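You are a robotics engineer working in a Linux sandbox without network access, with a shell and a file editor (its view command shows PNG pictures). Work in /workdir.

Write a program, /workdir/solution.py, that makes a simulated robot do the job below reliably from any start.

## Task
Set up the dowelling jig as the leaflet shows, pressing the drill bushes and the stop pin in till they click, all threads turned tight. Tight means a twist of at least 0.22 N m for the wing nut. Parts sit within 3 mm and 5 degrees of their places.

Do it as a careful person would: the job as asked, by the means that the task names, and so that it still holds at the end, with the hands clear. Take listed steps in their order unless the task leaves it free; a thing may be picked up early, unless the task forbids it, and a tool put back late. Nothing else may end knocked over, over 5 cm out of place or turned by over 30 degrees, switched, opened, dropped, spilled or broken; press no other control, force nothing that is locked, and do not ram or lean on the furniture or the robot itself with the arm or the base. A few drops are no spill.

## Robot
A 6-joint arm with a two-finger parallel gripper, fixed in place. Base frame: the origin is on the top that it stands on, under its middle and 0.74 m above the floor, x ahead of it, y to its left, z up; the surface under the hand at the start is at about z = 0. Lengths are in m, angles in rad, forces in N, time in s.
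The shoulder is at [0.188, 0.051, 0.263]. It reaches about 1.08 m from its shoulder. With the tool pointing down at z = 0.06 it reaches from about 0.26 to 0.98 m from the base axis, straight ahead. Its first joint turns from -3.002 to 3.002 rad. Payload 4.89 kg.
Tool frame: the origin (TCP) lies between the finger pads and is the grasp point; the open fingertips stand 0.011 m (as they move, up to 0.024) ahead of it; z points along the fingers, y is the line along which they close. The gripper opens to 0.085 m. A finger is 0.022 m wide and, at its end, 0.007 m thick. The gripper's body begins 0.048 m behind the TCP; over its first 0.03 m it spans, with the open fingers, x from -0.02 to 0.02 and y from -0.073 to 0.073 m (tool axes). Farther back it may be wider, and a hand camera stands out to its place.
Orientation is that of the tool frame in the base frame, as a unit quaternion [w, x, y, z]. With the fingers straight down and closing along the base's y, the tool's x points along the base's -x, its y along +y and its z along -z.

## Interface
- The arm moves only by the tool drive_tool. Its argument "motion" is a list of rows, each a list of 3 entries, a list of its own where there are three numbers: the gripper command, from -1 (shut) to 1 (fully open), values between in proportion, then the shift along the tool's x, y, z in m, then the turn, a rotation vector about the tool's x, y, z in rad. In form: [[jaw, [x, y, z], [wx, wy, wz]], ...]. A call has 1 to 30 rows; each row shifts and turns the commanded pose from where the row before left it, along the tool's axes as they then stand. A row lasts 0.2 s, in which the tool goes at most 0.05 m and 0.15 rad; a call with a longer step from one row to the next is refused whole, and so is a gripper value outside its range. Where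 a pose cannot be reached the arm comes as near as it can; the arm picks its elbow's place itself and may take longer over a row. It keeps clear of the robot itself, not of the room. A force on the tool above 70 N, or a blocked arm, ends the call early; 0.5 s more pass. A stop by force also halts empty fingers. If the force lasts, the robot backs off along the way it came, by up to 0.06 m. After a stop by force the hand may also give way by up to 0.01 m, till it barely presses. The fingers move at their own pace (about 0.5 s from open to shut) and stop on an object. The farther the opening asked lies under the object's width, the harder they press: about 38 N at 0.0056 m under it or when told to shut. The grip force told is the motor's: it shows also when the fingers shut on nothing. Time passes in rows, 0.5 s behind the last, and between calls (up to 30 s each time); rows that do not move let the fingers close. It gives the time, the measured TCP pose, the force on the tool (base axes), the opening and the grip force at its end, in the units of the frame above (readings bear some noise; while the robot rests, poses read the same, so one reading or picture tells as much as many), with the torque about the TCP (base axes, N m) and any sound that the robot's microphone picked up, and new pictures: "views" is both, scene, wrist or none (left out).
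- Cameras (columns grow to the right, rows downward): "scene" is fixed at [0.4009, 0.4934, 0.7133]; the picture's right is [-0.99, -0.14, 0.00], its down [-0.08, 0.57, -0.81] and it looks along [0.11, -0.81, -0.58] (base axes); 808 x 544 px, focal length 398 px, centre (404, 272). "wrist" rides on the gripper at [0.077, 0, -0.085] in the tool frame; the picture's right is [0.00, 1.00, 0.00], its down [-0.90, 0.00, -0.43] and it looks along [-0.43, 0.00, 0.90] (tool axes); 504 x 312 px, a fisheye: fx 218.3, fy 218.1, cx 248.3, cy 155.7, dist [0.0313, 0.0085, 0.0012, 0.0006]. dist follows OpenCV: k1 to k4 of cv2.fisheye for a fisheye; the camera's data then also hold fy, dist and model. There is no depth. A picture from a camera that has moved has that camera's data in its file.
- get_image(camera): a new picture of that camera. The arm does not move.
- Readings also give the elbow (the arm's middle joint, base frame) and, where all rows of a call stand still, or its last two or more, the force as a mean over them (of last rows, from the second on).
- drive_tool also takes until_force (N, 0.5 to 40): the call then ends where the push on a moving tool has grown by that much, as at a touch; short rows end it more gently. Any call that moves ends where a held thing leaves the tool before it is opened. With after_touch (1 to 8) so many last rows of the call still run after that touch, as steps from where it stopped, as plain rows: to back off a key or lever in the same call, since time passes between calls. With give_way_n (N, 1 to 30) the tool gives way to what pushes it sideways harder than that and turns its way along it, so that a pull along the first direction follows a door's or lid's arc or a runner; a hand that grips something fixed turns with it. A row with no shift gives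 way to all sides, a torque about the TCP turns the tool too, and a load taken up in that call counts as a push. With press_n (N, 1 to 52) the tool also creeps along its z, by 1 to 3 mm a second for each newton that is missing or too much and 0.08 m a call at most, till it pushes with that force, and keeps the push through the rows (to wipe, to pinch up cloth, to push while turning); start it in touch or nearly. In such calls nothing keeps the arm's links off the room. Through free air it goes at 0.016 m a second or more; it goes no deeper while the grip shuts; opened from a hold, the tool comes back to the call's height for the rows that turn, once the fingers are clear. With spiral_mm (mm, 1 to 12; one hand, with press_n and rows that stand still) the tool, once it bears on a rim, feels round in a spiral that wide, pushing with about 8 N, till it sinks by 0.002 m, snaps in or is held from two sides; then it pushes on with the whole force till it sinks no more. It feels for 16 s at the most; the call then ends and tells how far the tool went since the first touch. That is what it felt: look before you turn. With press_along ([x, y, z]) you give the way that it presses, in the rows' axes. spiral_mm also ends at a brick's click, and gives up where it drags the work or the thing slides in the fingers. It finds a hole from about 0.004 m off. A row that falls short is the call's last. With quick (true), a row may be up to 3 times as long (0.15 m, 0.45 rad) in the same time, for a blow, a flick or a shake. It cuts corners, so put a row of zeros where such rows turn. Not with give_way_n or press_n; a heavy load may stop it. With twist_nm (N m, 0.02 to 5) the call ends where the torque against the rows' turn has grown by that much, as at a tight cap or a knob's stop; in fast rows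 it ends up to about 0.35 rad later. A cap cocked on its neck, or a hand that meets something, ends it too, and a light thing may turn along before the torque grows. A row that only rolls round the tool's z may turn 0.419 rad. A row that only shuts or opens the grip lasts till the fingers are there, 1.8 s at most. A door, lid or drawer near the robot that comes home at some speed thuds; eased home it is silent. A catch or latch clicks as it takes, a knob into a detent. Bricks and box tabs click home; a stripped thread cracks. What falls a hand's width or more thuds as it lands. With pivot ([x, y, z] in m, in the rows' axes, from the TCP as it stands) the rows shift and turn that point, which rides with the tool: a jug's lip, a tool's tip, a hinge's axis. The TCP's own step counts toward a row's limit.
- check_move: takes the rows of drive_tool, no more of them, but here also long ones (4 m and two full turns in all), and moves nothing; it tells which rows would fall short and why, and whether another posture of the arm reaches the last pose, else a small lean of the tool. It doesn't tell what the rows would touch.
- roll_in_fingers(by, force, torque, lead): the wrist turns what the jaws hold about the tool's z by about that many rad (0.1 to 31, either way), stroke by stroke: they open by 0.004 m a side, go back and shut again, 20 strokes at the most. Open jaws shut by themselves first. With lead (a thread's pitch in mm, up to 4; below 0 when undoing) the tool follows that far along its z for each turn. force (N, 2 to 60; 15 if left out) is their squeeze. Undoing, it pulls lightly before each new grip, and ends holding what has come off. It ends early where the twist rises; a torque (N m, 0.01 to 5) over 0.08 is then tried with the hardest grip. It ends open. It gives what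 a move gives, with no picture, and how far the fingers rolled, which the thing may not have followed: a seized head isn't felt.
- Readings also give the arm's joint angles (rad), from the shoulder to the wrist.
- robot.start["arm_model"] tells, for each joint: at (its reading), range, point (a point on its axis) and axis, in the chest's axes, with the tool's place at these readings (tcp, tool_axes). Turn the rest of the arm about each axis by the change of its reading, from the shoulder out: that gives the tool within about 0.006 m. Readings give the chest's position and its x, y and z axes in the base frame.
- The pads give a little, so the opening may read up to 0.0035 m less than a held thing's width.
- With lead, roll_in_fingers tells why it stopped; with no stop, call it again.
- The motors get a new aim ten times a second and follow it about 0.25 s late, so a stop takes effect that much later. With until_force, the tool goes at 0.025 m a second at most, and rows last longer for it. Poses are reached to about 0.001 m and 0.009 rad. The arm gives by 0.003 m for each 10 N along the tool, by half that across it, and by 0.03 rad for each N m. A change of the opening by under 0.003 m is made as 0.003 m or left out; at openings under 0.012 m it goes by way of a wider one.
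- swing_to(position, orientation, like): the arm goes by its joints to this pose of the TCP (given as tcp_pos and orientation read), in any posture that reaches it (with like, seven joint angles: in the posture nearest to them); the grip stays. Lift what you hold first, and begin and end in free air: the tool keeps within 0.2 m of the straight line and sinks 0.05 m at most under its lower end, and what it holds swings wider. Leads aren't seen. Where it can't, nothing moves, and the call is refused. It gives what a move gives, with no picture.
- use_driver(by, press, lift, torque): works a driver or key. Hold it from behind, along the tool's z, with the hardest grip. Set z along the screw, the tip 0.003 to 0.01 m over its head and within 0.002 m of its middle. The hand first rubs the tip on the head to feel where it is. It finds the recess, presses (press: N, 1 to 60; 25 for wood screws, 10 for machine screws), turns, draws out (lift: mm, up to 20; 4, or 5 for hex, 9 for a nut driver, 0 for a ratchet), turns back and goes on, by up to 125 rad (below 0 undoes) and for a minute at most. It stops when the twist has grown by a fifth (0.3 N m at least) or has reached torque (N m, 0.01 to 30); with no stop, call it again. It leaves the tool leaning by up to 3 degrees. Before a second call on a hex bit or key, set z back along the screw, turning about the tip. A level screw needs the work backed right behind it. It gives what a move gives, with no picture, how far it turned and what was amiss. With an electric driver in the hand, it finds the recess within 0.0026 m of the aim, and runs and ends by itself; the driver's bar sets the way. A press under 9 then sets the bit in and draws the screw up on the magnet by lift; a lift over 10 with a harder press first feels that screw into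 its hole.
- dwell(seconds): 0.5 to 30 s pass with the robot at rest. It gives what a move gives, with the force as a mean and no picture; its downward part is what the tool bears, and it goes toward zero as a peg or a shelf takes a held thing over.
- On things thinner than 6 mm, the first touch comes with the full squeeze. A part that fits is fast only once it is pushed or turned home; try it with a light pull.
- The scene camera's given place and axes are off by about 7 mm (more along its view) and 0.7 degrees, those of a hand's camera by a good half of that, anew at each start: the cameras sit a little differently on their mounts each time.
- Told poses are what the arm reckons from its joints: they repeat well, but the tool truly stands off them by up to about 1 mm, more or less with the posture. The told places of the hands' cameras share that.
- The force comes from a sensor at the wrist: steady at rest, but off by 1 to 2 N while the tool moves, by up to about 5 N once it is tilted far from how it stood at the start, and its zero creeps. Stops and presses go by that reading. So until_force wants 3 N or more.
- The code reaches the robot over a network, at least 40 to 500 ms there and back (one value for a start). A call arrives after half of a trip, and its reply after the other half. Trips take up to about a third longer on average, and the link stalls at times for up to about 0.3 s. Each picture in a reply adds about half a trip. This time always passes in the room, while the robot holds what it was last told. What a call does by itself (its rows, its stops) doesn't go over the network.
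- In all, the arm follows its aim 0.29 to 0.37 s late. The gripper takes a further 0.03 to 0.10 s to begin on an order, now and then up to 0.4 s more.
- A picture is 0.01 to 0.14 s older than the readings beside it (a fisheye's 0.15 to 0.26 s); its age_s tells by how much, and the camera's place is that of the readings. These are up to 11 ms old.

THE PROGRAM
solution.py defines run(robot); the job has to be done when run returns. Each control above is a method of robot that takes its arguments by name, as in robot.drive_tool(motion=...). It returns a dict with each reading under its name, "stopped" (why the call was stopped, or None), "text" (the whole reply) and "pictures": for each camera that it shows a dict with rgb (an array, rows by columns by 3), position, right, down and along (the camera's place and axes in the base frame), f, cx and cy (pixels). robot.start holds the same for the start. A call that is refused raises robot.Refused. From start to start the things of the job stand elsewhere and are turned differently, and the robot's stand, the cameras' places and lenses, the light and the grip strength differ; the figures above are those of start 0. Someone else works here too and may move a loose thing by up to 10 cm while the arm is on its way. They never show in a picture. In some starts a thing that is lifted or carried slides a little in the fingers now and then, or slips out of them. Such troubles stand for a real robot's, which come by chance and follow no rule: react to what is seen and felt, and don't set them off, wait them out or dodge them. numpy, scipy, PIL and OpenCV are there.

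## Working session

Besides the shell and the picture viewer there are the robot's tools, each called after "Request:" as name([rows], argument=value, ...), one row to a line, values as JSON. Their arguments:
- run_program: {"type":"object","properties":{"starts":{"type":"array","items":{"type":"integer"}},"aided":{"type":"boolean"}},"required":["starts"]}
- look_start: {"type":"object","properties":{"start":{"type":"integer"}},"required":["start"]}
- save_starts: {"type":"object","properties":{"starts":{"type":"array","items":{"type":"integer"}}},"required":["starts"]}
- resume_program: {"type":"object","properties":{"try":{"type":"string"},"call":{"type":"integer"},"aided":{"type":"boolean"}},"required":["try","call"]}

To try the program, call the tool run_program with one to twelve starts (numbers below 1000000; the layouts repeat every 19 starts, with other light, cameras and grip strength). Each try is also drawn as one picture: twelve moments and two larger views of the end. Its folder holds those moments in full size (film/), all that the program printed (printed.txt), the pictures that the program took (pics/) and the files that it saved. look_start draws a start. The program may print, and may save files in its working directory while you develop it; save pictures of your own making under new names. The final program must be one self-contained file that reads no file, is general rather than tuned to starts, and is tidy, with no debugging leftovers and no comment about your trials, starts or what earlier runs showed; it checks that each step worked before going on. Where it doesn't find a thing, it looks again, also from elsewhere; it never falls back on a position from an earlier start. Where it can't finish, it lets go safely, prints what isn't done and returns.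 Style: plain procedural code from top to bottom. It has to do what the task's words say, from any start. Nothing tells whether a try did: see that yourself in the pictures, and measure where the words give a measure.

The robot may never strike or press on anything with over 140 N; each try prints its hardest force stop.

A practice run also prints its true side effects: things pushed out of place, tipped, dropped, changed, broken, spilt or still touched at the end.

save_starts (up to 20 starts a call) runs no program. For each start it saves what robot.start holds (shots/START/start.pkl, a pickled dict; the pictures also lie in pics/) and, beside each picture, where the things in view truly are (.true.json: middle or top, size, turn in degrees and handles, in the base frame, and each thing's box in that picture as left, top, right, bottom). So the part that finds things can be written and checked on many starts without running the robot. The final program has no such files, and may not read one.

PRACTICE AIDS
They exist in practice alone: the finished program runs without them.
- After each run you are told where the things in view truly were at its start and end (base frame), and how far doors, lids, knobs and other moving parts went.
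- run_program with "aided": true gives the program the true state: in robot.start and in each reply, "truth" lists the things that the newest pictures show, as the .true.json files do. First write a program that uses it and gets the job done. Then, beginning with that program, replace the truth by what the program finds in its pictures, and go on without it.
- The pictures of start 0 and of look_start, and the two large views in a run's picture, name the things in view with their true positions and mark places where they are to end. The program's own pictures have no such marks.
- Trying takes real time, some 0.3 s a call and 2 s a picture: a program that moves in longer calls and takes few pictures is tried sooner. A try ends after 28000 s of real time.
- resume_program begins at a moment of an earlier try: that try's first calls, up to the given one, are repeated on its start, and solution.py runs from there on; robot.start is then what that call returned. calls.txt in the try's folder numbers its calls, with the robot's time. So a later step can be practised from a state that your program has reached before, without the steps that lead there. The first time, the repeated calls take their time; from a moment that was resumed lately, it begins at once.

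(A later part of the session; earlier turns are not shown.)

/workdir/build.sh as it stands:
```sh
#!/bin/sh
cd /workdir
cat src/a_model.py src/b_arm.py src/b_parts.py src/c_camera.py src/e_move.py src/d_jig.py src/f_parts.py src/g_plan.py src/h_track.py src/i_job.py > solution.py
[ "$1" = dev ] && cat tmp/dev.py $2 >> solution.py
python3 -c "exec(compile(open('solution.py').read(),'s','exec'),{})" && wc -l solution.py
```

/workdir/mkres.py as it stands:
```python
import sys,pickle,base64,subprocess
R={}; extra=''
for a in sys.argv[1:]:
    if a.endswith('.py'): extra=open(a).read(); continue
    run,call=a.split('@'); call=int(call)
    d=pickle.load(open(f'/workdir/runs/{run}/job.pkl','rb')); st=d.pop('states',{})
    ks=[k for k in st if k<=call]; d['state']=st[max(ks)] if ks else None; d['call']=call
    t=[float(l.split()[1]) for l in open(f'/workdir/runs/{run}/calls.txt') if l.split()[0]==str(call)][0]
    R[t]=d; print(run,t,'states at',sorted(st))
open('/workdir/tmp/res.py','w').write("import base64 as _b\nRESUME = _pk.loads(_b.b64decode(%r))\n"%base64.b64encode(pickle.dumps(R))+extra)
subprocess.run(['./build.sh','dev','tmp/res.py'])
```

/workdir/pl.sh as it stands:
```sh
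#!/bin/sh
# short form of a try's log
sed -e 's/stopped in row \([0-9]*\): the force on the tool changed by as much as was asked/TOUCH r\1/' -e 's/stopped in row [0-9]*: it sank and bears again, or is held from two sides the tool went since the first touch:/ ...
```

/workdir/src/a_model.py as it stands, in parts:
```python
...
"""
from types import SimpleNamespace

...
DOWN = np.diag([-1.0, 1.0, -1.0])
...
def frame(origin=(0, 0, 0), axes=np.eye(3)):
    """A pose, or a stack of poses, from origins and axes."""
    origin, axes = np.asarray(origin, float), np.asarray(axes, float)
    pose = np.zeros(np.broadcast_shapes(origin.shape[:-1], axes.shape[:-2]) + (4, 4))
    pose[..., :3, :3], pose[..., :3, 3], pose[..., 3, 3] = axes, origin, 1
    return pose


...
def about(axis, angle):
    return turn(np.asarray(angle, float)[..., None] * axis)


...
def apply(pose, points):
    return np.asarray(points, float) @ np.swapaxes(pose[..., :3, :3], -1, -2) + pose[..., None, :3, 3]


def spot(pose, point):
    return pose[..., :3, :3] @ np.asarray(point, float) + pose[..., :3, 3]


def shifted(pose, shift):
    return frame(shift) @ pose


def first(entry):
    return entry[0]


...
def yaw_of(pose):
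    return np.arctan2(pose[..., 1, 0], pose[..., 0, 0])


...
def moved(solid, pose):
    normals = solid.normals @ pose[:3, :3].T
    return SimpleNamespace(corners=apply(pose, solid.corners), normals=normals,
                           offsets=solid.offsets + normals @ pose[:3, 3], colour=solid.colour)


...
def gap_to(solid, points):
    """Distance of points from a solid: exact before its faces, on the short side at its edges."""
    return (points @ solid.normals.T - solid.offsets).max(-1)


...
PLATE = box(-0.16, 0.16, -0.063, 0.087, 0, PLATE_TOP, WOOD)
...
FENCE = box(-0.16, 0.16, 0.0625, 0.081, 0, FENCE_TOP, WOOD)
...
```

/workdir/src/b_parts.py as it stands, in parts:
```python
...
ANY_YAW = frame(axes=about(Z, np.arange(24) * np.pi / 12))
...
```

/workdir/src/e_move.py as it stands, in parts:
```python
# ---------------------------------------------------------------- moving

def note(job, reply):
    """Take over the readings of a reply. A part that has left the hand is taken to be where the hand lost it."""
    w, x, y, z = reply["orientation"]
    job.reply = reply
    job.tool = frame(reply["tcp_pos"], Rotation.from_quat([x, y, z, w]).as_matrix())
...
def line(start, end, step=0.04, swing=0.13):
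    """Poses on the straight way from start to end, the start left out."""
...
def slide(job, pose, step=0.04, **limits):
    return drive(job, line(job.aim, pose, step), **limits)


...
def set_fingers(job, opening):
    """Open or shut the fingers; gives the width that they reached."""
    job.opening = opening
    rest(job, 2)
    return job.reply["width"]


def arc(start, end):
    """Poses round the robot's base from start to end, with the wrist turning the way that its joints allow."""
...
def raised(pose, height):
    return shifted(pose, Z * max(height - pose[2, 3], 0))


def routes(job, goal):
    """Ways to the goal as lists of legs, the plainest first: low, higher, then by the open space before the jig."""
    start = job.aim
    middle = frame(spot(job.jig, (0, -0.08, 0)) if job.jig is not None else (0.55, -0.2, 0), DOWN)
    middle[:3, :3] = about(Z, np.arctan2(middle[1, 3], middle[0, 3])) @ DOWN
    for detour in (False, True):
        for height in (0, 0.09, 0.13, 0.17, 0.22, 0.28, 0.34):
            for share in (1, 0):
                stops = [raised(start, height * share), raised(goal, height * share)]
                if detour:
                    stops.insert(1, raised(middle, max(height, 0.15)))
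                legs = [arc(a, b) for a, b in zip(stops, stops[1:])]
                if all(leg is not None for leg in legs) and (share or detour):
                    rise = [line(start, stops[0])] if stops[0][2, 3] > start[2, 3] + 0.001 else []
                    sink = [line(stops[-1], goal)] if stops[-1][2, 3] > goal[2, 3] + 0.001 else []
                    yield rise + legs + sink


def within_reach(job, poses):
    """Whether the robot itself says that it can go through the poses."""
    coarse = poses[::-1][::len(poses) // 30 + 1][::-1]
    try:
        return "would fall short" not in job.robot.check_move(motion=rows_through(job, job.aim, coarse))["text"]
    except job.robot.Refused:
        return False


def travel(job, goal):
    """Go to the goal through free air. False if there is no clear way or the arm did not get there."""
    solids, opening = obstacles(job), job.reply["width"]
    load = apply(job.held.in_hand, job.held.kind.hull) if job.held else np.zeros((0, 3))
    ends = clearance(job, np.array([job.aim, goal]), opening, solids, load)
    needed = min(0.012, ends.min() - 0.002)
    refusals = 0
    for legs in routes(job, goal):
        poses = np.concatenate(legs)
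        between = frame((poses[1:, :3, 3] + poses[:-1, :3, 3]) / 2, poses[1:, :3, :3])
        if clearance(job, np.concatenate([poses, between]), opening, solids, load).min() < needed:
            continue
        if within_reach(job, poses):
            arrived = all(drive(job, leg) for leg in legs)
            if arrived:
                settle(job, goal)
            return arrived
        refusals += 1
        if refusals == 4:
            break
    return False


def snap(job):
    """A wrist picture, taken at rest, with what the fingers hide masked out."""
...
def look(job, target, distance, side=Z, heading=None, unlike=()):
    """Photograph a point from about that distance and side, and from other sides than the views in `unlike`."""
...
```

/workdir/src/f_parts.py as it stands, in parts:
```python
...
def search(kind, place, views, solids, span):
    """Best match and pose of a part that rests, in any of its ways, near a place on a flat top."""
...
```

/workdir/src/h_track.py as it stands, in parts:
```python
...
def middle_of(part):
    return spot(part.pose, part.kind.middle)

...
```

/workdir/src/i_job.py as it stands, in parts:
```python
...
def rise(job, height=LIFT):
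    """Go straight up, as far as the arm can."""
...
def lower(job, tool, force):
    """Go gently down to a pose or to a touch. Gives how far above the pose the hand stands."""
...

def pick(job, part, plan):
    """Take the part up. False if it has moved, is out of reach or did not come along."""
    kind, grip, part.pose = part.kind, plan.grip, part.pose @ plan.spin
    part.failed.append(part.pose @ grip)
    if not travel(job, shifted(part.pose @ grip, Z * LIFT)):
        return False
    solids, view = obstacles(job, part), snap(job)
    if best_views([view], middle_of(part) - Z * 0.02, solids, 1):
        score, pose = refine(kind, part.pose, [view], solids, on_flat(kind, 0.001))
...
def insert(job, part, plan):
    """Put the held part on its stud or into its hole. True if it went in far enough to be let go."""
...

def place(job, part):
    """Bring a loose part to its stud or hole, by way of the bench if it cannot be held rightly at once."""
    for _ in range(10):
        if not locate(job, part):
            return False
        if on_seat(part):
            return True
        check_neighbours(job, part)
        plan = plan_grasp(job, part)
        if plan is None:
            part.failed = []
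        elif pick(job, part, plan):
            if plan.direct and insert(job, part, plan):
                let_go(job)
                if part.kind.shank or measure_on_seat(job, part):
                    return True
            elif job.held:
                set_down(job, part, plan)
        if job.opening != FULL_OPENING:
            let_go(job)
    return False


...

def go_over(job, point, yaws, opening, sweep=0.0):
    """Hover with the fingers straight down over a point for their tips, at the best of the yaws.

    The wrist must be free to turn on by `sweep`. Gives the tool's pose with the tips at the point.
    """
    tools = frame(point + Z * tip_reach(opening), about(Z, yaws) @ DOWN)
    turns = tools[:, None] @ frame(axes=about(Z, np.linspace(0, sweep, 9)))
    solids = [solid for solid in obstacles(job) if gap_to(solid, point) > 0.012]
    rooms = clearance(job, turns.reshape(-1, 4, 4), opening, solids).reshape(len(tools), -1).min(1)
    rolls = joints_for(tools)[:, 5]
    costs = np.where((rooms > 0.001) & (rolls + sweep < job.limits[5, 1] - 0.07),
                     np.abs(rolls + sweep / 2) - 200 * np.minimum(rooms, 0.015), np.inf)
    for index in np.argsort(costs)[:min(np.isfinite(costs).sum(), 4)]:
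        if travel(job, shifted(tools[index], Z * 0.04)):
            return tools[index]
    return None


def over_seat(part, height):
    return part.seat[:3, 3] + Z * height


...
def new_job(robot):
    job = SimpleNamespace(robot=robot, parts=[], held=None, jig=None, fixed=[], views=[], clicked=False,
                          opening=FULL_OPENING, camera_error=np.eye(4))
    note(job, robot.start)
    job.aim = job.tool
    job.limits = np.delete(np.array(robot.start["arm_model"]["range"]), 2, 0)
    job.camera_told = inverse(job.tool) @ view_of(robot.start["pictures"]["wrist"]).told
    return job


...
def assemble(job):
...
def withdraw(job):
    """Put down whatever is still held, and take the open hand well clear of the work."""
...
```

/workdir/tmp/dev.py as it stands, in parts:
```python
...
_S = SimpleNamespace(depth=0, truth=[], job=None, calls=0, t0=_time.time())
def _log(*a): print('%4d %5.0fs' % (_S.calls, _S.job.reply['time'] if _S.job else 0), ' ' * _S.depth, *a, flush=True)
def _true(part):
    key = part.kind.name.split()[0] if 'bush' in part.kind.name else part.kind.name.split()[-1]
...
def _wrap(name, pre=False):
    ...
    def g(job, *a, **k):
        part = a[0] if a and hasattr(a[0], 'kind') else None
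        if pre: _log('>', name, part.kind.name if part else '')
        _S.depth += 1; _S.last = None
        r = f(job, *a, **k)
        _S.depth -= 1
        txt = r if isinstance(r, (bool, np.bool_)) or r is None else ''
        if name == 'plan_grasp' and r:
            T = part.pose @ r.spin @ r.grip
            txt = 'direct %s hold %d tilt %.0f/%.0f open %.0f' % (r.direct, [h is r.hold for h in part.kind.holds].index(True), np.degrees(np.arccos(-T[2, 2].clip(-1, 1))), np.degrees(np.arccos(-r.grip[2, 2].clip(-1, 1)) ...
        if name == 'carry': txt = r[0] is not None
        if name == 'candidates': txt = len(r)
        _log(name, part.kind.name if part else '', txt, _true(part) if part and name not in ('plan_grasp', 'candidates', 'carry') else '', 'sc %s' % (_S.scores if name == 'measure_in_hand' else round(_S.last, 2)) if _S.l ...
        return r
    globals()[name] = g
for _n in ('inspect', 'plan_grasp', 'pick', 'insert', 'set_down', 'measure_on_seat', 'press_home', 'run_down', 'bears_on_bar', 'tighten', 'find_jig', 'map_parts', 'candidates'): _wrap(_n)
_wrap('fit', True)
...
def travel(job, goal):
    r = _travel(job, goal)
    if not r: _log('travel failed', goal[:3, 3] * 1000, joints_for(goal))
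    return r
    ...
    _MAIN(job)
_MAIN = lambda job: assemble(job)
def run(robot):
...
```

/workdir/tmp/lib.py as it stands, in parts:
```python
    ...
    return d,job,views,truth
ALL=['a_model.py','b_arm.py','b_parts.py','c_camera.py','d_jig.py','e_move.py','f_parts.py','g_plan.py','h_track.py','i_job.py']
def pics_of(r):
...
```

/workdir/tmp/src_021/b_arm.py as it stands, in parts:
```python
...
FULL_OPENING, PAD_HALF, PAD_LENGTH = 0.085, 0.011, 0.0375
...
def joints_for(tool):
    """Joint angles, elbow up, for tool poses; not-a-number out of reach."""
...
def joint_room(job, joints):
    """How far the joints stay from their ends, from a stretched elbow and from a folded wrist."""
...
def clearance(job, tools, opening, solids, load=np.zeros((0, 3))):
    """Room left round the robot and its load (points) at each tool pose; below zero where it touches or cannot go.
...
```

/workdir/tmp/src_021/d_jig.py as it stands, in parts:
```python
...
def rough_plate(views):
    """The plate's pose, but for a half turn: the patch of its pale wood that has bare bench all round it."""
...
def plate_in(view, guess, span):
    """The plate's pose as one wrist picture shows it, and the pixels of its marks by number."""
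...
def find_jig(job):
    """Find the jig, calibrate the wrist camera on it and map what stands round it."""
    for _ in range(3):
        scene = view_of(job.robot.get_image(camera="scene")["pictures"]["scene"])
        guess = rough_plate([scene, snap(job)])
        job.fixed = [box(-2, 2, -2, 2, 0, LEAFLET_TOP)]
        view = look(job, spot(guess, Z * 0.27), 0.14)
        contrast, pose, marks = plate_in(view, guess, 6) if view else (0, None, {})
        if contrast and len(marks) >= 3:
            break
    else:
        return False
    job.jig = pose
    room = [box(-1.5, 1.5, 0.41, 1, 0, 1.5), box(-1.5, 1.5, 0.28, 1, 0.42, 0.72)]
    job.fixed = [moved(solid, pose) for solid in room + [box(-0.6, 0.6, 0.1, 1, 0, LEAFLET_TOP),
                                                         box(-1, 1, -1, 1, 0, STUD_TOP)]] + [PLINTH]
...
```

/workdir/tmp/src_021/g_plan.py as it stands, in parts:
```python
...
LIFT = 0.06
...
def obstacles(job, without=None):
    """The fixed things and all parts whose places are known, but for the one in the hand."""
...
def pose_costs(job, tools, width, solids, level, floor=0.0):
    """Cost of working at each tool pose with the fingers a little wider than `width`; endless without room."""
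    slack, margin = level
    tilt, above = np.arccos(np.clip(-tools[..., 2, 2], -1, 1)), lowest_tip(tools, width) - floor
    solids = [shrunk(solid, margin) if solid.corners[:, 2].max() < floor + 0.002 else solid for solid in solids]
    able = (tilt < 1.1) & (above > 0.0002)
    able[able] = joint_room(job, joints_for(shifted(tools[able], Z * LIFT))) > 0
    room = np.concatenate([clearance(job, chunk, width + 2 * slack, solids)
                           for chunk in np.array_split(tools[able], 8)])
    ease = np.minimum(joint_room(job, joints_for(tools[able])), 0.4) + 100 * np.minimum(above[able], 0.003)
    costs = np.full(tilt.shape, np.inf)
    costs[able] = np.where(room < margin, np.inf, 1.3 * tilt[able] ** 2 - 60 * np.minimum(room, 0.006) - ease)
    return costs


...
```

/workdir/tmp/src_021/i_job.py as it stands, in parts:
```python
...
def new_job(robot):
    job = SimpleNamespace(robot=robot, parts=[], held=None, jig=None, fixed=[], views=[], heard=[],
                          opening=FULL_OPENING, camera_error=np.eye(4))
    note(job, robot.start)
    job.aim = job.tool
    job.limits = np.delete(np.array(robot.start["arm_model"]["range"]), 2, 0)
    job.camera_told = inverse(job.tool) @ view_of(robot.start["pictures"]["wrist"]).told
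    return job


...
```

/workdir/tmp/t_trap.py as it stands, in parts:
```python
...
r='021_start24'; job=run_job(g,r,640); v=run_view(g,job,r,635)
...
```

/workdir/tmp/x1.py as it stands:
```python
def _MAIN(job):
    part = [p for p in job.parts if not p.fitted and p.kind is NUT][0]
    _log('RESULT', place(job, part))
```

```bash
cd /workdir && python3 - <<'EOF'
def sub(f, a, b):
    s = open('src/'+f).read(); assert s.count(a) == 1, (f, a, s.count(a)); open('src/'+f,'w').write(s.replace(a, b))
s = open('src/e_move.py').read()
a = s.index('def routes'); b = s.index('def within_reach')
s = s[:a] + '''def straight_legs(stops):
    return [line(a, b) for a, b in zip(stops, stops[1:]) if np.linalg.norm(a[:3, 3] - b[:3, 3]) > 0.001]


def routes(job, goal):
    """Ways to the goal as lists of legs, the plainest first.

    They go low, then higher, then by the open space before the jig, and last out of and into the space under the
    shelf on the level.
    """
    middle, outward = spot(job.jig, (0, -0.08, 0)), -0.12 * job.jig[:3, 1]
    middle = frame(middle, about(Z, np.arctan2(middle[1], middle[0])) @ DOWN)
    for leave, enter, detour, height, rising in product((0, 1), (0, 1), (False, True), ROUTE_HEIGHTS, (True, False)):
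        start, end = shifted(job.aim, leave * outward), shifted(goal, enter * outward)
        stops = [raised(start, height * rising), raised(end, height * rising)]
        if detour:
            stops.insert(1, raised(middle, max(height, 0.15)))
        arcs = [arc(a, b) for a, b in zip(stops, stops[1:])]
        if (rising or detour) and all(leg is not None for leg in arcs):
            yield straight_legs([job.aim, start, stops[0]]) + arcs + straight_legs([stops[-1], end, goal])


''' + s[b:]
s = s.replace('''# ---------------------------------------------------------------- moving

''', '''# ---------------------------------------------------------------- moving

ROUTE_HEIGHTS = (0, 0.09, 0.13, 0.17, 0.22, 0.28, 0.34)


''')
open('src/e_move.py','w').write(s)
sub('e_move.py', '''    needed = min(0.012, ends.min() - 0.002)
''', '''    if ends[1] < 0:
        return False
    needed = min(0.012, ends.min() - 0.002)
''')
sub('a_model.py', 'from types import', 'from itertools import product\nfrom types import')
sub('d_jig.py', '''        guess = rough_plate([scene, snap(job)])
''', '''        job.jig = rough_plate([scene, snap(job)])
''')
sub('d_jig.py', '''        view = look(job, spot(guess, Z * 0.27), 0.14)
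        contrast, pose, marks = plate_in(view, guess, 6)''', '''        view = look(job, spot(job.jig, Z * 0.27), 0.14)
        contrast, pose, marks = plate_in(view, job.jig, 6)''')
sub('g_plan.py', '''    able = (tilt < 1.1) & (above > 0.0002)
    able[able] = joint_room(job, joints_for(shifted(tools[able], Z * LIFT))) > 0
    room = np.concatenate([clearance(job, chunk, width + 2 * slack, solids)
                           for chunk in np.array_split(tools[able], 8)])
''', '''    tall = [solid for solid in solids if solid.corners[:, 2].max() > floor + LIFT - 0.002]

    def rooms(poses, opening, near):
        return np.concatenate([clearance(job, chunk, opening, near) for chunk in np.array_split(poses, 8)])

    able = (tilt < 1.1) & (above > 0.0002)
    able[able] = rooms(shifted(tools[able], Z * LIFT), FULL_OPENING, tall) > 0.002
    room = rooms(tools[able], width + 2 * slack, solids)
''')

s = open('src/i_job.py').read()
a = s.index('def go_over'); b = s.index('def over_seat')
go = s[a:b]; s = s[:a] + s[b:]
a = s.index('def pick(')
s = s[:a] + go + s[a:]
a = s.index('def place(')
s = s[:a] + '''def drag_free(job, part):
    """Draw a part that no grasp fits toward free space, with the shut fingertips resting on it."""
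    middle, hull = middle_of(part), apply(part.pose, part.kind.hull)
    shifts = 0.035 * ANY_YAW[:, :3, 0]
    ways = hull[hull[:, 2] > middle[2] - 0.005] + shifts[:, None, None] * np.array([0.3, 0.6, 1])[:, None, None]
    room = np.min([gap_to(solid, ways).min(-1) for solid in obstacles(job, part)], 0)
    merit = np.minimum(room, 0.04).sum(1) - 0.3 * np.linalg.norm(middle + shifts - job.jig[:3, 3], axis=1)
    tool = go_over(job, np.r_[middle[:2], hull[:, 2].max()], yaw_of(ANY_YAW), 0)
    if tool is not None:
        set_fingers(job, 0)
        lower(job, shifted(tool, -Z * 0.014), 4)
        slide(job, shifted(job.aim, shifts[merit.argmax()]), 0.003, press_n=4)
        part.pose = shifted(part.pose, shifts[merit.argmax()])
        rise(job)
        set_fingers(job, FULL_OPENING)


''' + s[a:]
s = s.replace('''        if plan is None:
            part.failed = []
''', '''        if plan is None:
            drag_free(job, part)
            part.failed = []
''')
open('src/i_job.py','w').write(s)

# harness: log to a file
s = open('tmp/dev.py').read()
s = s.replace("def _log(*a): print('%4d %5.0fs' % (_S.calls, _S.job.reply['time'] if _S.job else 0), ' ' * _S.depth, *a, flush=True)",
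 "def _log(*a):\n    with open('log.txt', 'a') as f: print('%4d %5.0fs' % (_S.calls, _S.job.reply['time'] if _S.job else 0), ' ' * _S.depth, *a, file=f)")
s = s.replace("'measure_on_seat', 'press_home',", "'measure_on_seat', 'press_home', 'press_on', 'straighten', 'drag_free', 'locate',")
s = s.replace("txt = r if isinstance(r, (bool, np.bool_)) or r is None else ''", "txt = r if isinstance(r, (bool, np.bool_)) or r is None else ''\n        if name == 'inspect':\n            keep = part.pose; part.pose = r[1]; _log(name, part.kind.name, '%.2f n%d' % (r[0], len(r[2])), _true(part)); part.pose = keep; return r\n        if name == 'locate' and r: return r")
s = s.replace("views=[], heard=[],", "views=[], clicked=False,")
s = s.replace("_MAIN = lambda job: assemble(job)", "def _MAIN(job):\n    assemble(job); withdraw(job); print([p.kind.name for p in job.parts if not p.fitted])")
s = s.replace("    if not r: _log('travel failed'", "    _S.fails = 0 if r else getattr(_S, 'fails', 0) + 1\n    if not r and _S.fails < 4: _log('travel failed'")
open('tmp/dev.py','w').write(s)
s = open('pl.sh').read().replace('runs/$1/printed.txt', '$(ls runs/$1/log.txt runs/$1/printed.txt 2>/dev/null | head -1)')
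open('pl.sh','w').write(s)
EOF
cat >> tmp/t_trap.py <<'EOF'
job.aim=T; job.reply={'width':.085}
goal=frame(spot(job.jig,(0,.024,.14)),about(Z,0.3)@DOWN)
t=time.time()
for i,legs in enumerate(routes(job,goal)):
    c=clearance(job,np.concatenate(legs),.085,sol).min()
    if c>.007: print(i,c,len(legs)); break
print(time.time()-t)
EOF
python3 tmp/t_trap.py | tail -2; cp tmp/p1.txt tmp/n1.txt; (python3 tmp/t_plan.py all 1 3 5 7 9 11 13 15 17 > tmp/p1.txt 2>&1 & python3 tmp/t_plan.py all 0 2 4 6 8 10 12 14 16 18 > tmp/p2.txt 2>&1; wait); sort -n tmp/p1.txt tmp/p2.txt | cut -d'|' -f1,3-
```

```text
42 0.009629138050398833 2
0.1584792137145996
0 ris 0/0 s0 a7.0|gui 0/0 s0 a6.0|win STAGE(53->15) 23/68 s7 a1.3|win 38/53 s7 a1.1|red 30/60 s10 a2.2|yel STAGE(0->90) 0/90 s9 a8.0|blu 0/0 s5 a19.0|sto STAGE(0->90) h2 0/90 s25 a4.0 12
1 ris 0/0 s0 a7.0|gui h1 0/0 s0 a6.0|win 45/45 s7 a0.9|win STAGE(60->15) 15/75 s7 a3.1|red STAGE(15->90) 15/75 s13 a3.2|yel STAGE(0->90) 15/90 s9 a3.0|blu 15/15 s6 a17.9|sto 30/60 s5 a0.9 12
2 ris 0/0 s0 a7.0|gui 0/0 s0 a6.0|win 30/60 s7 a4.7|win 38/53 s7 a1.1|red STAGE(0->90) h4 30/90 s31 a3.7|yel 30/60 s10 a3.2 TIGHT4|blu 0/0 s5 a19.0|sto STAGE(0->90) 0/90 s6 a4.0 9
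3 ris 0/0 s0 a5.0|gui h1 0/0 s0 a6.0|win 38/53 s7 a1.1|win STAGE(60->23) 8/83 s7 a3.0|red STAGE(0->90) 15/90 s9 a2.3|yel 30/60 s10 a3.2|blu 0/0 s5 a19.0|sto STAGE(15->90) h5 6/84 s31 a0.7 11
4 ris 0/0 s0 a7.0|gui 0/0 s0 a6.0|win STAGE(60->15) 15/75 s7 a3.1|win 45/45 s7 a0.9|red 30/60 s10 a2.2|yel 30/60 s10 a3.2|blu 0/0 s5 a19.0|sto 30/60 s5 a0.9 8
5 ris 0/0 s0 a7.0|gui 0/0 s0 a6.0|win 30/60 s7 a1.0|win 38/53 s7 a1.1|red 45/45 s11 a2.8|yel STAGE(0->90) h6 0/90 s36 a6.0|blu 0/0 s5 a19.0|sto STAGE(0->90) h4 0/90 s25 a4.0 9
6 ris 0/0 s0 a7.0|gui h5 0/0 s0 a6.0|win STAGE(60->38) 8/97 s7 a3.2|win 38/53 s7 a1.1|red 45/45 s11 a2.8|yel STAGE(0->90) h4 0/90 s31 a4.0|blu 0/0 s5 a19.0|sto STAGE(0->90) 0/90 s5 a4.0 11
7 ris 0/0 s0 a7.0|gui 0/0 s0 a6.0|win STAGE(45->23) 23/68 s7 a1.9|win 38/53 s7 a1.1|red 30/60 s10 a2.2|yel 30/60 s10 a3.2|blu 0/0 s5 a19.0|sto 30/60 s5 a0.9 7
8 ris 0/0 s0 a7.0|gui 0/0 s0 a6.0|win 45/45 s7 a0.9|win STAGE(60->30) 0/90 s7 a5.0|red STAGE(15->90) h3 6/96 s35 a5.1|yel 0/0 s3 a25.0|blu 0/0 s5 a19.0|sto 30/60 s5 a0.9 9
9 ris 0/0 s0 a7.0|gui h1 0/0 s0 a6.0|win 38/53 s7 a1.1|win STAGE(0->90) h4 0/90 s16 a4.0|red STAGE(0->90) h4 45/90 s31 a2.8|yel 30/60 s10 a3.2|blu 0/0 s5 a19.0|sto STAGE(0->90) 0/90 s9 a4.0 8
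10 ris 0/0 s0 a5.0|gui 0/0 s0 a6.0|win STAGE(23->90) 23/112 s7 a2.8|win 45/45 s7 a0.9|red 30/60 s10 a2.2|yel STAGE(0->90) 15/90 s9 a3.0|blu 0/0 s5 a19.0|sto 30/60 s5 a0.9 10
11 ris 0/0 s0 a7.0|gui 0/0 s0 a6.0|win STAGE(0->90) h6 0/90 s11 a4.0|win 38/53 s7 a1.1|red STAGE(0->90) 0/90 s9 a7.0|yel 30/60 s10 a3.2|blu 15/15 s6 a17.9|sto 30/60 s5 a0.9 10
12 ris 0/0 s0 a7.0|gui 0/0 s0 a6.0|win 45/45 s7 a0.9|win 45/45 s7 a0.9|red 45/45 s11 a2.8|yel STAGE(0->90) 0/90 s9 a4.0|blu 0/0 s5 a19.0|sto STAGE(15->90) 15/105 s5 a3.3 10
13 ris 15/15 s0 a5.1|gui 0/0 s0 a6.0|win 30/60 s7 a1.4|win 30/60 s7 a1.4|red 30/60 s10 a2.2|yel STAGE(0->90) h2 0/90 s34 a4.0|blu 0/0 s5 a19.0|sto 30/60 s5 a0.9 8
14 ris 15/15 s0 a5.5|gui 0/0 s0 a6.0|win STAGE(33->30) h3 30/62 s9 a0.9|win 30/60 s7 a0.3|red 45/45 s11 a2.8|yel 30/60 s10 a3.2|blu 0/0 s5 a19.0|sto 30/60 s5 a0.9 6
15 ris 0/0 s0 a7.0|gui 0/0 s0 a6.0|win 38/53 s7 a1.1|win 45/45 s7 a1.2|red 45/45 s11 a2.8|yel STAGE(0->90) h4 0/90 s31 a4.0|blu 0/0 s5 a19.0|sto 30/60 s5 a0.9 8
16 ris 0/0 s0 a7.0|gui h1 0/0 s0 a6.0|win 30/60 s7 a0.7|win 30/60 s7 a1.4|red 45/45 s11 a2.8|yel 30/60 s10 a3.2|blu 0/0 s5 a19.0|sto STAGE(0->90) h3 0/90 s28 a4.0 7
17 ris 0/0 s0 a7.0|gui 0/0 s0 a6.0|win 38/53 s7 a1.1|win 38/53 s7 a1.1|red STAGE(0->90) h4 45/90 s31 a2.8|yel 30/60 s10 a3.2|blu STAGE(45->90) 45/45 s12 a11.9 TIGHT4|sto STAGE(0->90) 0/90 s5 a6.0 TIGHT3 9
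18 ris 0/0 s0 a7.0|gui 0/0 s0 a6.0|win STAGE(45->23) 23/68 s7 a1.3|win STAGE(15->90) h3 15/104 s13 a1.7|red 30/60 s10 a2.2|yel STAGE(0->90) 0/90 s9 a8.0|blu 0/0 s5 a19.0|sto STAGE(0->90) 0/90 s5 a4.0 14
```

```bash
cd /workdir && ./pl.sh 021_start28 170 | grep -A40 "> fit wing" | tail -32; ./pl.sh 021_start30 170 | tail -32 | head -22
```

```text
 224   329s   pick wing nut False J[-54.2 106.3  11. ] tilt 0 | err [0.7 0.1 0. ] tt 0 dyaw 0.0 sc 0.59
 234   344s   inspect wing nut True J[-54.2 105.9  11. ] tilt 0 | err [0.7 0.5 0. ] tt 0 dyaw -0.2 sc 0.51
 234   344s   plan_grasp wing nut direct True hold 2 tilt 8/8 open 12  
 243   357s    . {uf: 5} z 37.3 F [-0.2, -1.4, 1.2] Tz -0.02 w 52.0 q -2.66 TOUCH r15
 246   365s   pick wing nut False J[-54.2 105.9  11. ] tilt 0 | err [0.7 0.5 0. ] tt 0 dyaw -0.2 sc 0.51
 256   377s   inspect wing nut True J[-54.1 106.   11. ] tilt 0 | err [0.6 0.4 0. ] tt 0 dyaw 0.4 sc 0.52
 256   377s   plan_grasp wing nut direct True hold 2 tilt 30/30 open 12  
 267   394s   pick wing nut False J[-54.1 106.1  11. ] tilt 0 | err [0.6 0.3 0. ] tt 0 dyaw 0.4 sc 0.56
 277   408s   inspect wing nut True J[-54.  106.3  11. ] tilt 0 | err [0.5 0.1 0. ] tt 0 dyaw 0.2 sc 0.53
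 277   408s   plan_grasp wing nut direct False hold 0 tilt 0/0 open 5  
 286   420s    . {uf: 5} z 58.3 F [0.1, -1.3, 0.3] Tz -0.01 w 47.2 q 0.13 TOUCH r7
 289   426s   pick wing nut False J[-54.1 106.2  11. ] tilt 0 | err [0.5 0.2 0. ] tt 0 dyaw 0.2 sc 0.53
 301   444s   inspect wing nut True J[-53.9 106.2  11. ] tilt 0 | err [0.4 0.1 0. ] tt 0 dyaw -0.1 sc 0.52
 301   444s   plan_grasp wing nut direct False hold 2 tilt 15/15 open 5  
 314   465s   pick wing nut False J[-53.9 106.2  11. ] tilt 0 | err [-0.6  3.1  0. ] tt 0 dyaw -69.0 sc 0.54
 324   476s   inspect wing nut True J[-54.8 108.   11. ] tilt 0 | err [0.3 1.3 0. ] tt 0 dyaw 0.2 sc 0.57
 324   476s   plan_grasp wing nut direct False hold 1 tilt 0/0 open 5  
 327   488s    . {} z 93.3 F [-0.5, -0.7, -0.5] Tz -0.01 w 85.2 q -1.45 
 334   494s    . {uf: 5} z 53.3 F [-0.6, -0.6, 0.8] Tz 0.02 w 45.2 q -1.45 TOUCH r10
 337   501s   pick wing nut False J[-54.9 107.9  11. ] tilt 0 | err [0.4 1.4 0. ] tt 0 dyaw 0.1 sc 0.58
 347   514s   inspect wing nut True J[-54.9 108.2  11. ] tilt 0 | err [0.4 1.2 0. ] tt 0 dyaw -0.2 sc 0.55
 347   514s   plan_grasp wing nut direct False hold 1 tilt 0/0 open 5  
 356   525s    . {uf: 5} z 52.9 F [-0.2, -1.8, -0.3] Tz 0.02 w 45.2 q 1.70 TOUCH r9
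 359   531s   pick wing nut False J[-54.8 108.3  11. ] tilt 0 | err [0.3 1.1 0. ] tt 0 dyaw -0.4 sc 0.56
 369   543s   inspect wing nut True J[-55.  108.1  11. ] tilt 0 | err [0.5 1.3 0. ] tt 0 dyaw -0.3 sc 0.54
 369   543s   plan_grasp wing nut None  
 379   564s   inspect wing nut True J[-55.  108.5  11. ] tilt 0 | err [0.5 0.9 0. ] tt 0 dyaw -0.1 sc 0.56
 379   564s   plan_grasp wing nut direct False hold 1 tilt 0/0 open 5  
 388   579s    . {uf: 5} z 53.1 F [-0.4, -0.4, 1.0] Tz 0.0 w 45.2 q -1.44 TOUCH r10
 391   586s   pick wing nut False J[-55.1 108.4  11. ] tilt 0 | err [0.6 1.  0. ] tt 0 dyaw -0.1 sc 0.57
 391   586s  fit wing nut False J[-55.1 108.4  11. ] tilt 0 | err [0.6 1.  0. ] tt 0 dyaw -0.1 
Not done: wing nut, wing nut, red bush, yellow bush, blue bush, stop pin.
 220   330s    . {uf: 5} z 70.7 F [-0.7, 0.8, 0.6] Tz 0.04 w 36.0 q 2.41 TOUCH r24
 220   336s   insert guide bar True J[-0.1 24.1 53.2] tilt 0 | err [-0.1  0.4  0.2] tt 0 dyaw 0.3 
 225   342s   measure_on_seat guide bar True J[-0.3 24.2 53.5] tilt 0 | err [0.1 0.3 0.5] tt 0 dyaw 0.3 sc 0.49
 225   342s  fit guide bar True J[-0.3 24.2 53.5] tilt 0 | err [0.1 0.3 0.5] tt 0 dyaw 0.3 
 225   342s  > fit wing nut
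 235   354s   inspect wing nut True J[ 22.3 108.6   9. ] tilt 90 | err [ 0.8 -0.2  0. ] tt 90 dyaw 1.1 sc 0.56
 235   354s   plan_grasp wing nut direct False hold 6 tilt 0/90 open 12  
 247   378s   pick wing nut True J[ 22.5 108.2  69. ] tilt 90 | err [3.7 1.2 0. ] tt 92 dyaw 0.0 sc 0.57
 254   384s    carried True J[  -0.1 -169.9   68.8] tilt 90 | err [ 3.   1.4 -0.2] tt 91 dyaw -0.3
 256   386s    . {uf: 4} z 27.2 F [0.1, 0.0, 0.2] Tz 0.0 w 15.9 q -2.53 TOUCH r12
 259   394s   set_down wing nut None J[  -0.2 -170.     9.1] tilt 90 | err [4.1 0.5 0.1] tt 90 dyaw -2.3 
 269   405s   inspect wing nut True J[   3.8 -170.7    9. ] tilt 90 | err [0.1 1.2 0. ] tt 90 dyaw -3.5 sc 0.54
 269   405s   plan_grasp wing nut direct True hold 0 tilt 38/53 open 12  
 279   423s    . {uf: 5} z 22.3 F [-0.3, 1.4, 1.0] Tz -0.15 w 54.3 q 1.97 TOUCH r19
 282   433s   pick wing nut True J[   4.5 -170.3   69.2] tilt 90 | err [-0.6 -0.3  0.2] tt 90 dyaw -0.8 sc 0.56
 289   442s    carried True J[-110.1   23.4  104.7] tilt 0 | err [-0.1  0.7  0.7] tt 1 dyaw -15.5
 291   444s    . {uf: 5} z 95.0 F [-0.7, 2.1, 0.5] Tz -0.21 w 41.1 q -0.09 TOUCH r9
 291   446s   insert wing nut True J[-109.3   24.5   83.6] tilt 0 | err [0.1 0.5 1.6] tt 0 dyaw -16.6 
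 301   464s    . {'twist_nm': 0.12} z 93.2 F [-1.0, -0.8, -0.4] Tz 0.03 w 18.0 q 0.89 stopped in row 5: the held thing left the tool
 302   467s   run_down wing nut True J[-110.   24.   75.] tilt 0 | err [ 0.8  1.  -7. ] tt 0 dyaw -61.5 
 305   473s   bears_on_bar wing nut False J[-110.   24.   75.] tilt 0 | err [ 0.8  1.  -7. ] tt 0 dyaw -61.5 
 324   495s   measure_on_seat wing nut False J[-110.   24.   75.] tilt 0 | err [ 0.8  1.  -7. ] tt 0 dyaw -61.5 sc 0.17
```

```bash
cd /workdir && cat > tmp/x_fix.py <<'EOF'
_M0 = _MAIN
def _MAIN(job):
    job.fixed[:2] = [moved(PLATE, job.jig), moved(FENCE, job.jig)]
    _M0(job)
EOF
./pl.sh 021_start28 170 | grep -A14 "> fit wing" | head -30; python3 mkres.py 021_start28@391 021_start30@324 021_start32@766 tmp/x_fix.py
```

```text
 177   259s  > fit wing nut
 187   271s   inspect wing nut True J[-40.  104.9   9. ] tilt 90 | err [0.5 0.4 0. ] tt 90 dyaw 0.9 sc 0.64
 187   271s   plan_grasp wing nut direct False hold 9 tilt 15/76 open 12  
 199   293s    . {} z 86.7 F [0.6, -0.8, 0.8] Tz 0.02 w 0.0 q -1.94 stopped in row 4: the held thing left the tool
 199   294s   pick wing nut False J[-40.5 104.8  68.6] tilt 90 | err [-13.    1.5  57.6] tt 0 dyaw 88.4 sc 0.61
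 204   299s    . {} z 168.4 F [0.0, -1.3, 0.4] Tz 0.0 w 85.2 q -1.75 
 212   308s   inspect wing nut True J[-54.3 106.3  11. ] tilt 0 | err [0.8 0.1 0. ] tt 0 dyaw -0.2 sc 0.6
 212   308s   plan_grasp wing nut direct True hold 2 tilt 8/8 open 12  
 221   321s    . {uf: 5} z 37.1 F [-0.9, -0.7, 1.1] Tz -0.02 w 52.0 q 0.47 TOUCH r16
 224   329s   pick wing nut False J[-54.2 106.3  11. ] tilt 0 | err [0.7 0.1 0. ] tt 0 dyaw 0.0 sc 0.59
 234   344s   inspect wing nut True J[-54.2 105.9  11. ] tilt 0 | err [0.7 0.5 0. ] tt 0 dyaw -0.2 sc 0.51
 234   344s   plan_grasp wing nut direct True hold 2 tilt 8/8 open 12  
 243   357s    . {uf: 5} z 37.3 F [-0.2, -1.4, 1.2] Tz -0.02 w 52.0 q -2.66 TOUCH r15
 246   365s   pick wing nut False J[-54.2 105.9  11. ] tilt 0 | err [0.7 0.5 0. ] tt 0 dyaw -0.2 sc 0.51
 256   377s   inspect wing nut True J[-54.1 106.   11. ] tilt 0 | err [0.6 0.4 0. ] tt 0 dyaw 0.4 sc 0.52
1709 solution.py
021_start28 585.5 states at [77, 111, 144, 177, 202, 224, 246, 267, 289, 314, 337, 359, 369]
021_start30 495.2 states at [77, 101, 154, 190, 225, 259, 324]
021_start32 1153.9 states at [78, 101, 154, 178, 231, 266, 293, 423, 538, 579, 601, 635, 677, 719, 766]
```

Request:
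resume_program(try="021_start28", call=391, aided=true)

```text
start 28: the program ran to its end; ended at 1443 s after 499 calls; force stops 0; side effects: none; picture: runs/023_start28/film.png
truly, at the start (base frame, m): jig riser middle [0.941, -0.01, 0.012], turned 134.0 degrees; jig riser middle [0.786, -0.289, 0.012], turned 94.0 degrees; guide bar middle [0.541, 0.033, 0.011], turned 168.0 degrees; red drill bush middle [0.203, -0.12, 0.012], turned -64.0 degrees; yellow drill bush middle [0.25, -0.3, 0.013], turned 91.0 degrees; blue drill bush middle [0.42, -0.25, 0.016], turned 158.0 degrees; stop pin middle [0.428, -0.087, 0.009], turned 60.0 degrees; wing nut middle [0.814, -0.085, 0.009], turned -123.0 degrees; wing nut middle [0.64, -0.283, 0.009], turned -47.0 degrees; jig leaflet middle [0.584, -0.478, 0.133], turned 173.0 degrees
truly, at the end (base frame, m): jig riser middle [0.711, -0.202, 0.03], turned 117.0 degrees; jig riser middle [0.49, -0.202, 0.03], turned 81.0 degrees; guide bar middle [0.6, -0.202, 0.053], turned 180.0 degrees; red drill bush middle [0.648, -0.202, 0.06], turned 164.0 degrees; yellow drill bush middle [0.6, -0.202, 0.06], turned 136.0 degrees; blue drill bush middle [0.552, -0.202, 0.06], turned 180.0 degrees; stop pin middle [0.66, -0.145, 0.023], turned 37.0 degrees; wing nut middle [0.49, -0.202, 0.075], turned -100.0 degrees; wing nut middle [0.71, -0.202, 0.075], turned 104.0 degrees; jig leaflet middle [0.584, -0.478, 0.133], turned 173.0 degrees
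[]
real 962 s
```

```bash
cd /workdir && ls runs | tail -3 && ./pl.sh 023_start28 170 | head -60
```

```text
021_start32
021_start33
023_start28
 392   586s  > fit wing nut
 402   599s    inspect wing nut 0.56 n2 J[-54.8 108.1  11. ] tilt 0 | err [0.4 1.3 0. ] tt 0 dyaw -0.5
 402   599s   plan_grasp wing nut direct True hold 10 tilt 0/0 open 12  
 413   617s   pick wing nut True J[-54.8 108.4  71.3] tilt 0 | err [0.3 0.  0.3] tt 0 dyaw -0.1 sc 0.57
 416   618s    . {} z 129.4 F [-0.2, -0.8, -0.5] Tz 0.01 w 17.9 q 0.54 
 420   621s    carried True J[-110.    23.7  105.1] tilt 0 | err [0.4 0.8 0.1] tt 0 dyaw 0.1
 422   622s    . {uf: 5} z 97.3 F [-0.4, -0.5, 0.3] Tz 0.01 w 17.9 q 0.54 TOUCH r9
 422   625s   insert wing nut True J[-110.    23.5   82.5] tilt 0 | err [0.4 1.  0.5] tt 0 dyaw 0.1 
 427   631s   measure_on_seat wing nut True J[-109.9   24.2   81.3] tilt 0 | err [ 0.2  0.3 -0.7] tt 0 dyaw 0.6 sc 0.19
 478   755s    . {'twist_nm': 0.12} z 99.7 F [0.2, -0.9, -0.3] Tz -0.21 w 42.0 q 1.88 TWIST r14
 479   760s   run_down wing nut True J[-110.   24.   75.] tilt 0 | err [ 0.4  0.5 -0. ] tt 0 dyaw -2.3 
 482   764s    . {uf: 4} z 108.7 F [-0.2, -1.0, 0.6] Tz -0.01 w 32.0 q 1.86 TOUCH r9
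 482   766s   bears_on_bar wing nut True J[-110.   24.   75.] tilt 0 | err [ 0.4  0.5 -0. ] tt 0 dyaw -2.3 
 492   783s    . {'twist_nm': 0.33} z 91.9 F [-0.1, -0.8, -0.5] Tz 0.15 w 25.2 q 1.11 TWIST r13
 493   788s    . {} z 91.9 F [0.4, -1.3, 0.2] Tz 0.33 w 25.6 q 1.15 
 494   790s    . {} z 91.8 F [0.4, -1.0, -0.4] Tz 0.0 w 24.4 q 1.19 
 495   792s    . {} z 91.8 F [0.2, -0.3, -0.1] Tz -0.01 w 24.4 q 1.22 
 496   793s    . {} z 91.7 F [0.0, -0.6, -0.9] Tz 0.0 w 24.4 q 1.24 
 497   794s    . {} z 91.7 F [-0.2, -0.8, -0.2] Tz 0.0 w 24.4 q 1.26 
 498   796s    . {} z 91.7 F [-0.7, -1.0, 0.1] Tz 0.01 w 24.4 q 1.29 
 499   797s    . {} z 91.7 F [0.0, -1.1, -0.3] Tz 0.1 w 25.2 q 1.31 
 500   799s    . {} z 91.6 F [0.4, -1.1, -0.5] Tz -0.02 w 24.4 q 1.33 
 501   801s    . {} z 91.6 F [0.2, -1.0, -0.9] Tz -0.02 w 24.4 q 1.36 
 502   802s    . {} z 91.6 F [0.2, -1.3, -0.9] Tz -0.03 w 24.4 q 1.38 
 503   803s    . {} z 91.5 F [0.1, -0.6, -0.6] Tz -0.01 w 24.4 q 1.41 
 504   805s    . {} z 91.5 F [-0.3, -1.0, -0.3] Tz 0.06 w 24.8 q 1.43 
 505   806s    . {} z 91.4 F [0.2, -0.9, -0.3] Tz -0.01 w 24.1 q 1.46 
 506   808s    . {} z 92.0 F [0.1, -0.6, -0.7] Tz -0.01 w 24.1 q 1.49 
 507   810s    . {} z 91.9 F [-0.4, -0.9, -0.5] Tz 0.03 w 24.1 q 1.51 
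 508   811s    . {} z 91.9 F [-0.3, -1.0, -0.3] Tz 0.13 w 24.8 q 1.53 
 509   812s    . {} z 91.9 F [0.1, -1.6, -0.2] Tz 0.25 w 25.6 q 1.55 
 510   814s    . {} z 91.9 F [-0.2, -1.5, -0.4] Tz 0.63 w 25.6 q 1.57 
 511   815s    . {} z 91.8 F [-1.0, -1.2, 0.2] Tz 0.85 w 25.6 q 1.58 
 512   816s    . {} z 91.7 F [0.3, -1.0, -0.1] Tz -0.02 w 23.7 q 1.44 stopped in row 1: the held thing left the tool
 512   818s   tighten wing nut True J[-110.   24.   75.] tilt 0 | err [ 0.4  0.5 -0. ] tt 0 dyaw -1.5 
 514   821s  fit wing nut True J[-110.   24.   75.] tilt 0 | err [ 0.4  0.5 -0. ] tt 0 dyaw -1.5 
 514   821s  > fit wing nut
 524   834s    inspect wing nut 0.58 n2 J[-213.5  -93.2    9. ] tilt 90 | err [-0.2  0.8  0. ] tt 90 dyaw -0.9
 524   834s   plan_grasp wing nut direct True hold 0 tilt 38/53 open 12  
 533   843s    . {uf: 5} z 22.6 F [1.3, -1.3, 0.6] Tz 0.03 w 54.3 q 0.31 TOUCH r19
 536   852s   pick wing nut True J[-213.5  -93.7   68.8] tilt 90 | err [-0.3  1.3 -0.2] tt 90 dyaw 0.2 sc 0.51
 543   859s    carried True J[110.1  24.  105. ] tilt 0 | err [0.2 0.2 1. ] tt 0 dyaw 0.3
 545   860s    . {uf: 5} z 94.9 F [-1.8, -2.1, 4.0] Tz -0.41 w 42.0 q -0.20 TOUCH r9
 545   863s   insert wing nut True J[109.8  23.4  83.2] tilt 0 | err [0.6 0.8 1.2] tt 0 dyaw 0.3 
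 550   868s   measure_on_seat wing nut True J[109.8  24.3  82.9] tilt 0 | err [ 0.6 -0.2  0.9] tt 0 dyaw 0.2 sc 0.26
 601   995s    . {'twist_nm': 0.12} z 99.4 F [0.0, -2.7, 0.6] Tz -0.19 w 42.0 q 2.44 TWIST r14
 602  1001s   run_down wing nut True J[110.  24.  75.] tilt 0 | err [ 0.4  0.2 -0. ] tt 0 dyaw -1.3 
 605  1004s    . {uf: 4} z 108.8 F [0.6, -0.5, 0.8] Tz 0.02 w 31.6 q 2.42 TOUCH r9
 605  1006s   bears_on_bar wing nut True J[110.  24.  75.] tilt 0 | err [ 0.4  0.2 -0. ] tt 0 dyaw -1.3 
 616  1028s    . {'twist_nm': 0.33} z 91.3 F [-0.4, -1.7, 0.0] Tz 0.25 w 23.7 q -1.48 TWIST r12
 617  1033s    . {} z 91.3 F [0.1, -1.4, 0.6] Tz 0.36 w 24.1 q -1.45 
 618  1034s    . {} z 91.3 F [0.4, -1.3, 0.2] Tz 0.39 w 24.1 q -1.43 
 619  1036s    . {} z 91.3 F [-0.3, -1.6, 0.2] Tz 0.41 w 24.1 q -1.40 
 620  1037s    . {} z 91.1 F [0.1, -0.7, 0.7] Tz 0.0 w 24.1 q -1.54 stopped in row 1: the held thing left the tool
 620  1038s   tighten wing nut True J[110.  24.  75.] tilt 0 | err [ 0.4  0.2 -0. ] tt 0 dyaw 0.5 
 622  1041s  fit wing nut True J[110.  24.  75.] tilt 0 | err [ 0.4  0.2 -0. ] tt 0 dyaw 0.5 
 622  1041s  > fit red bush
 632  1052s    inspect red bush 0.56 n2 J[397.3 -58.7  12. ] tilt 90 | err [ 0.   0.5 -0. ] tt 90
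 632  1052s   plan_grasp red bush direct False hold 4 tilt 45/90 open 12  
 643  1067s    . {} z 87.3 F [-1.6, -0.5, -0.2] Tz -0.02 w 0.0 q -0.88 stopped in row 4: the held thing left the tool
```

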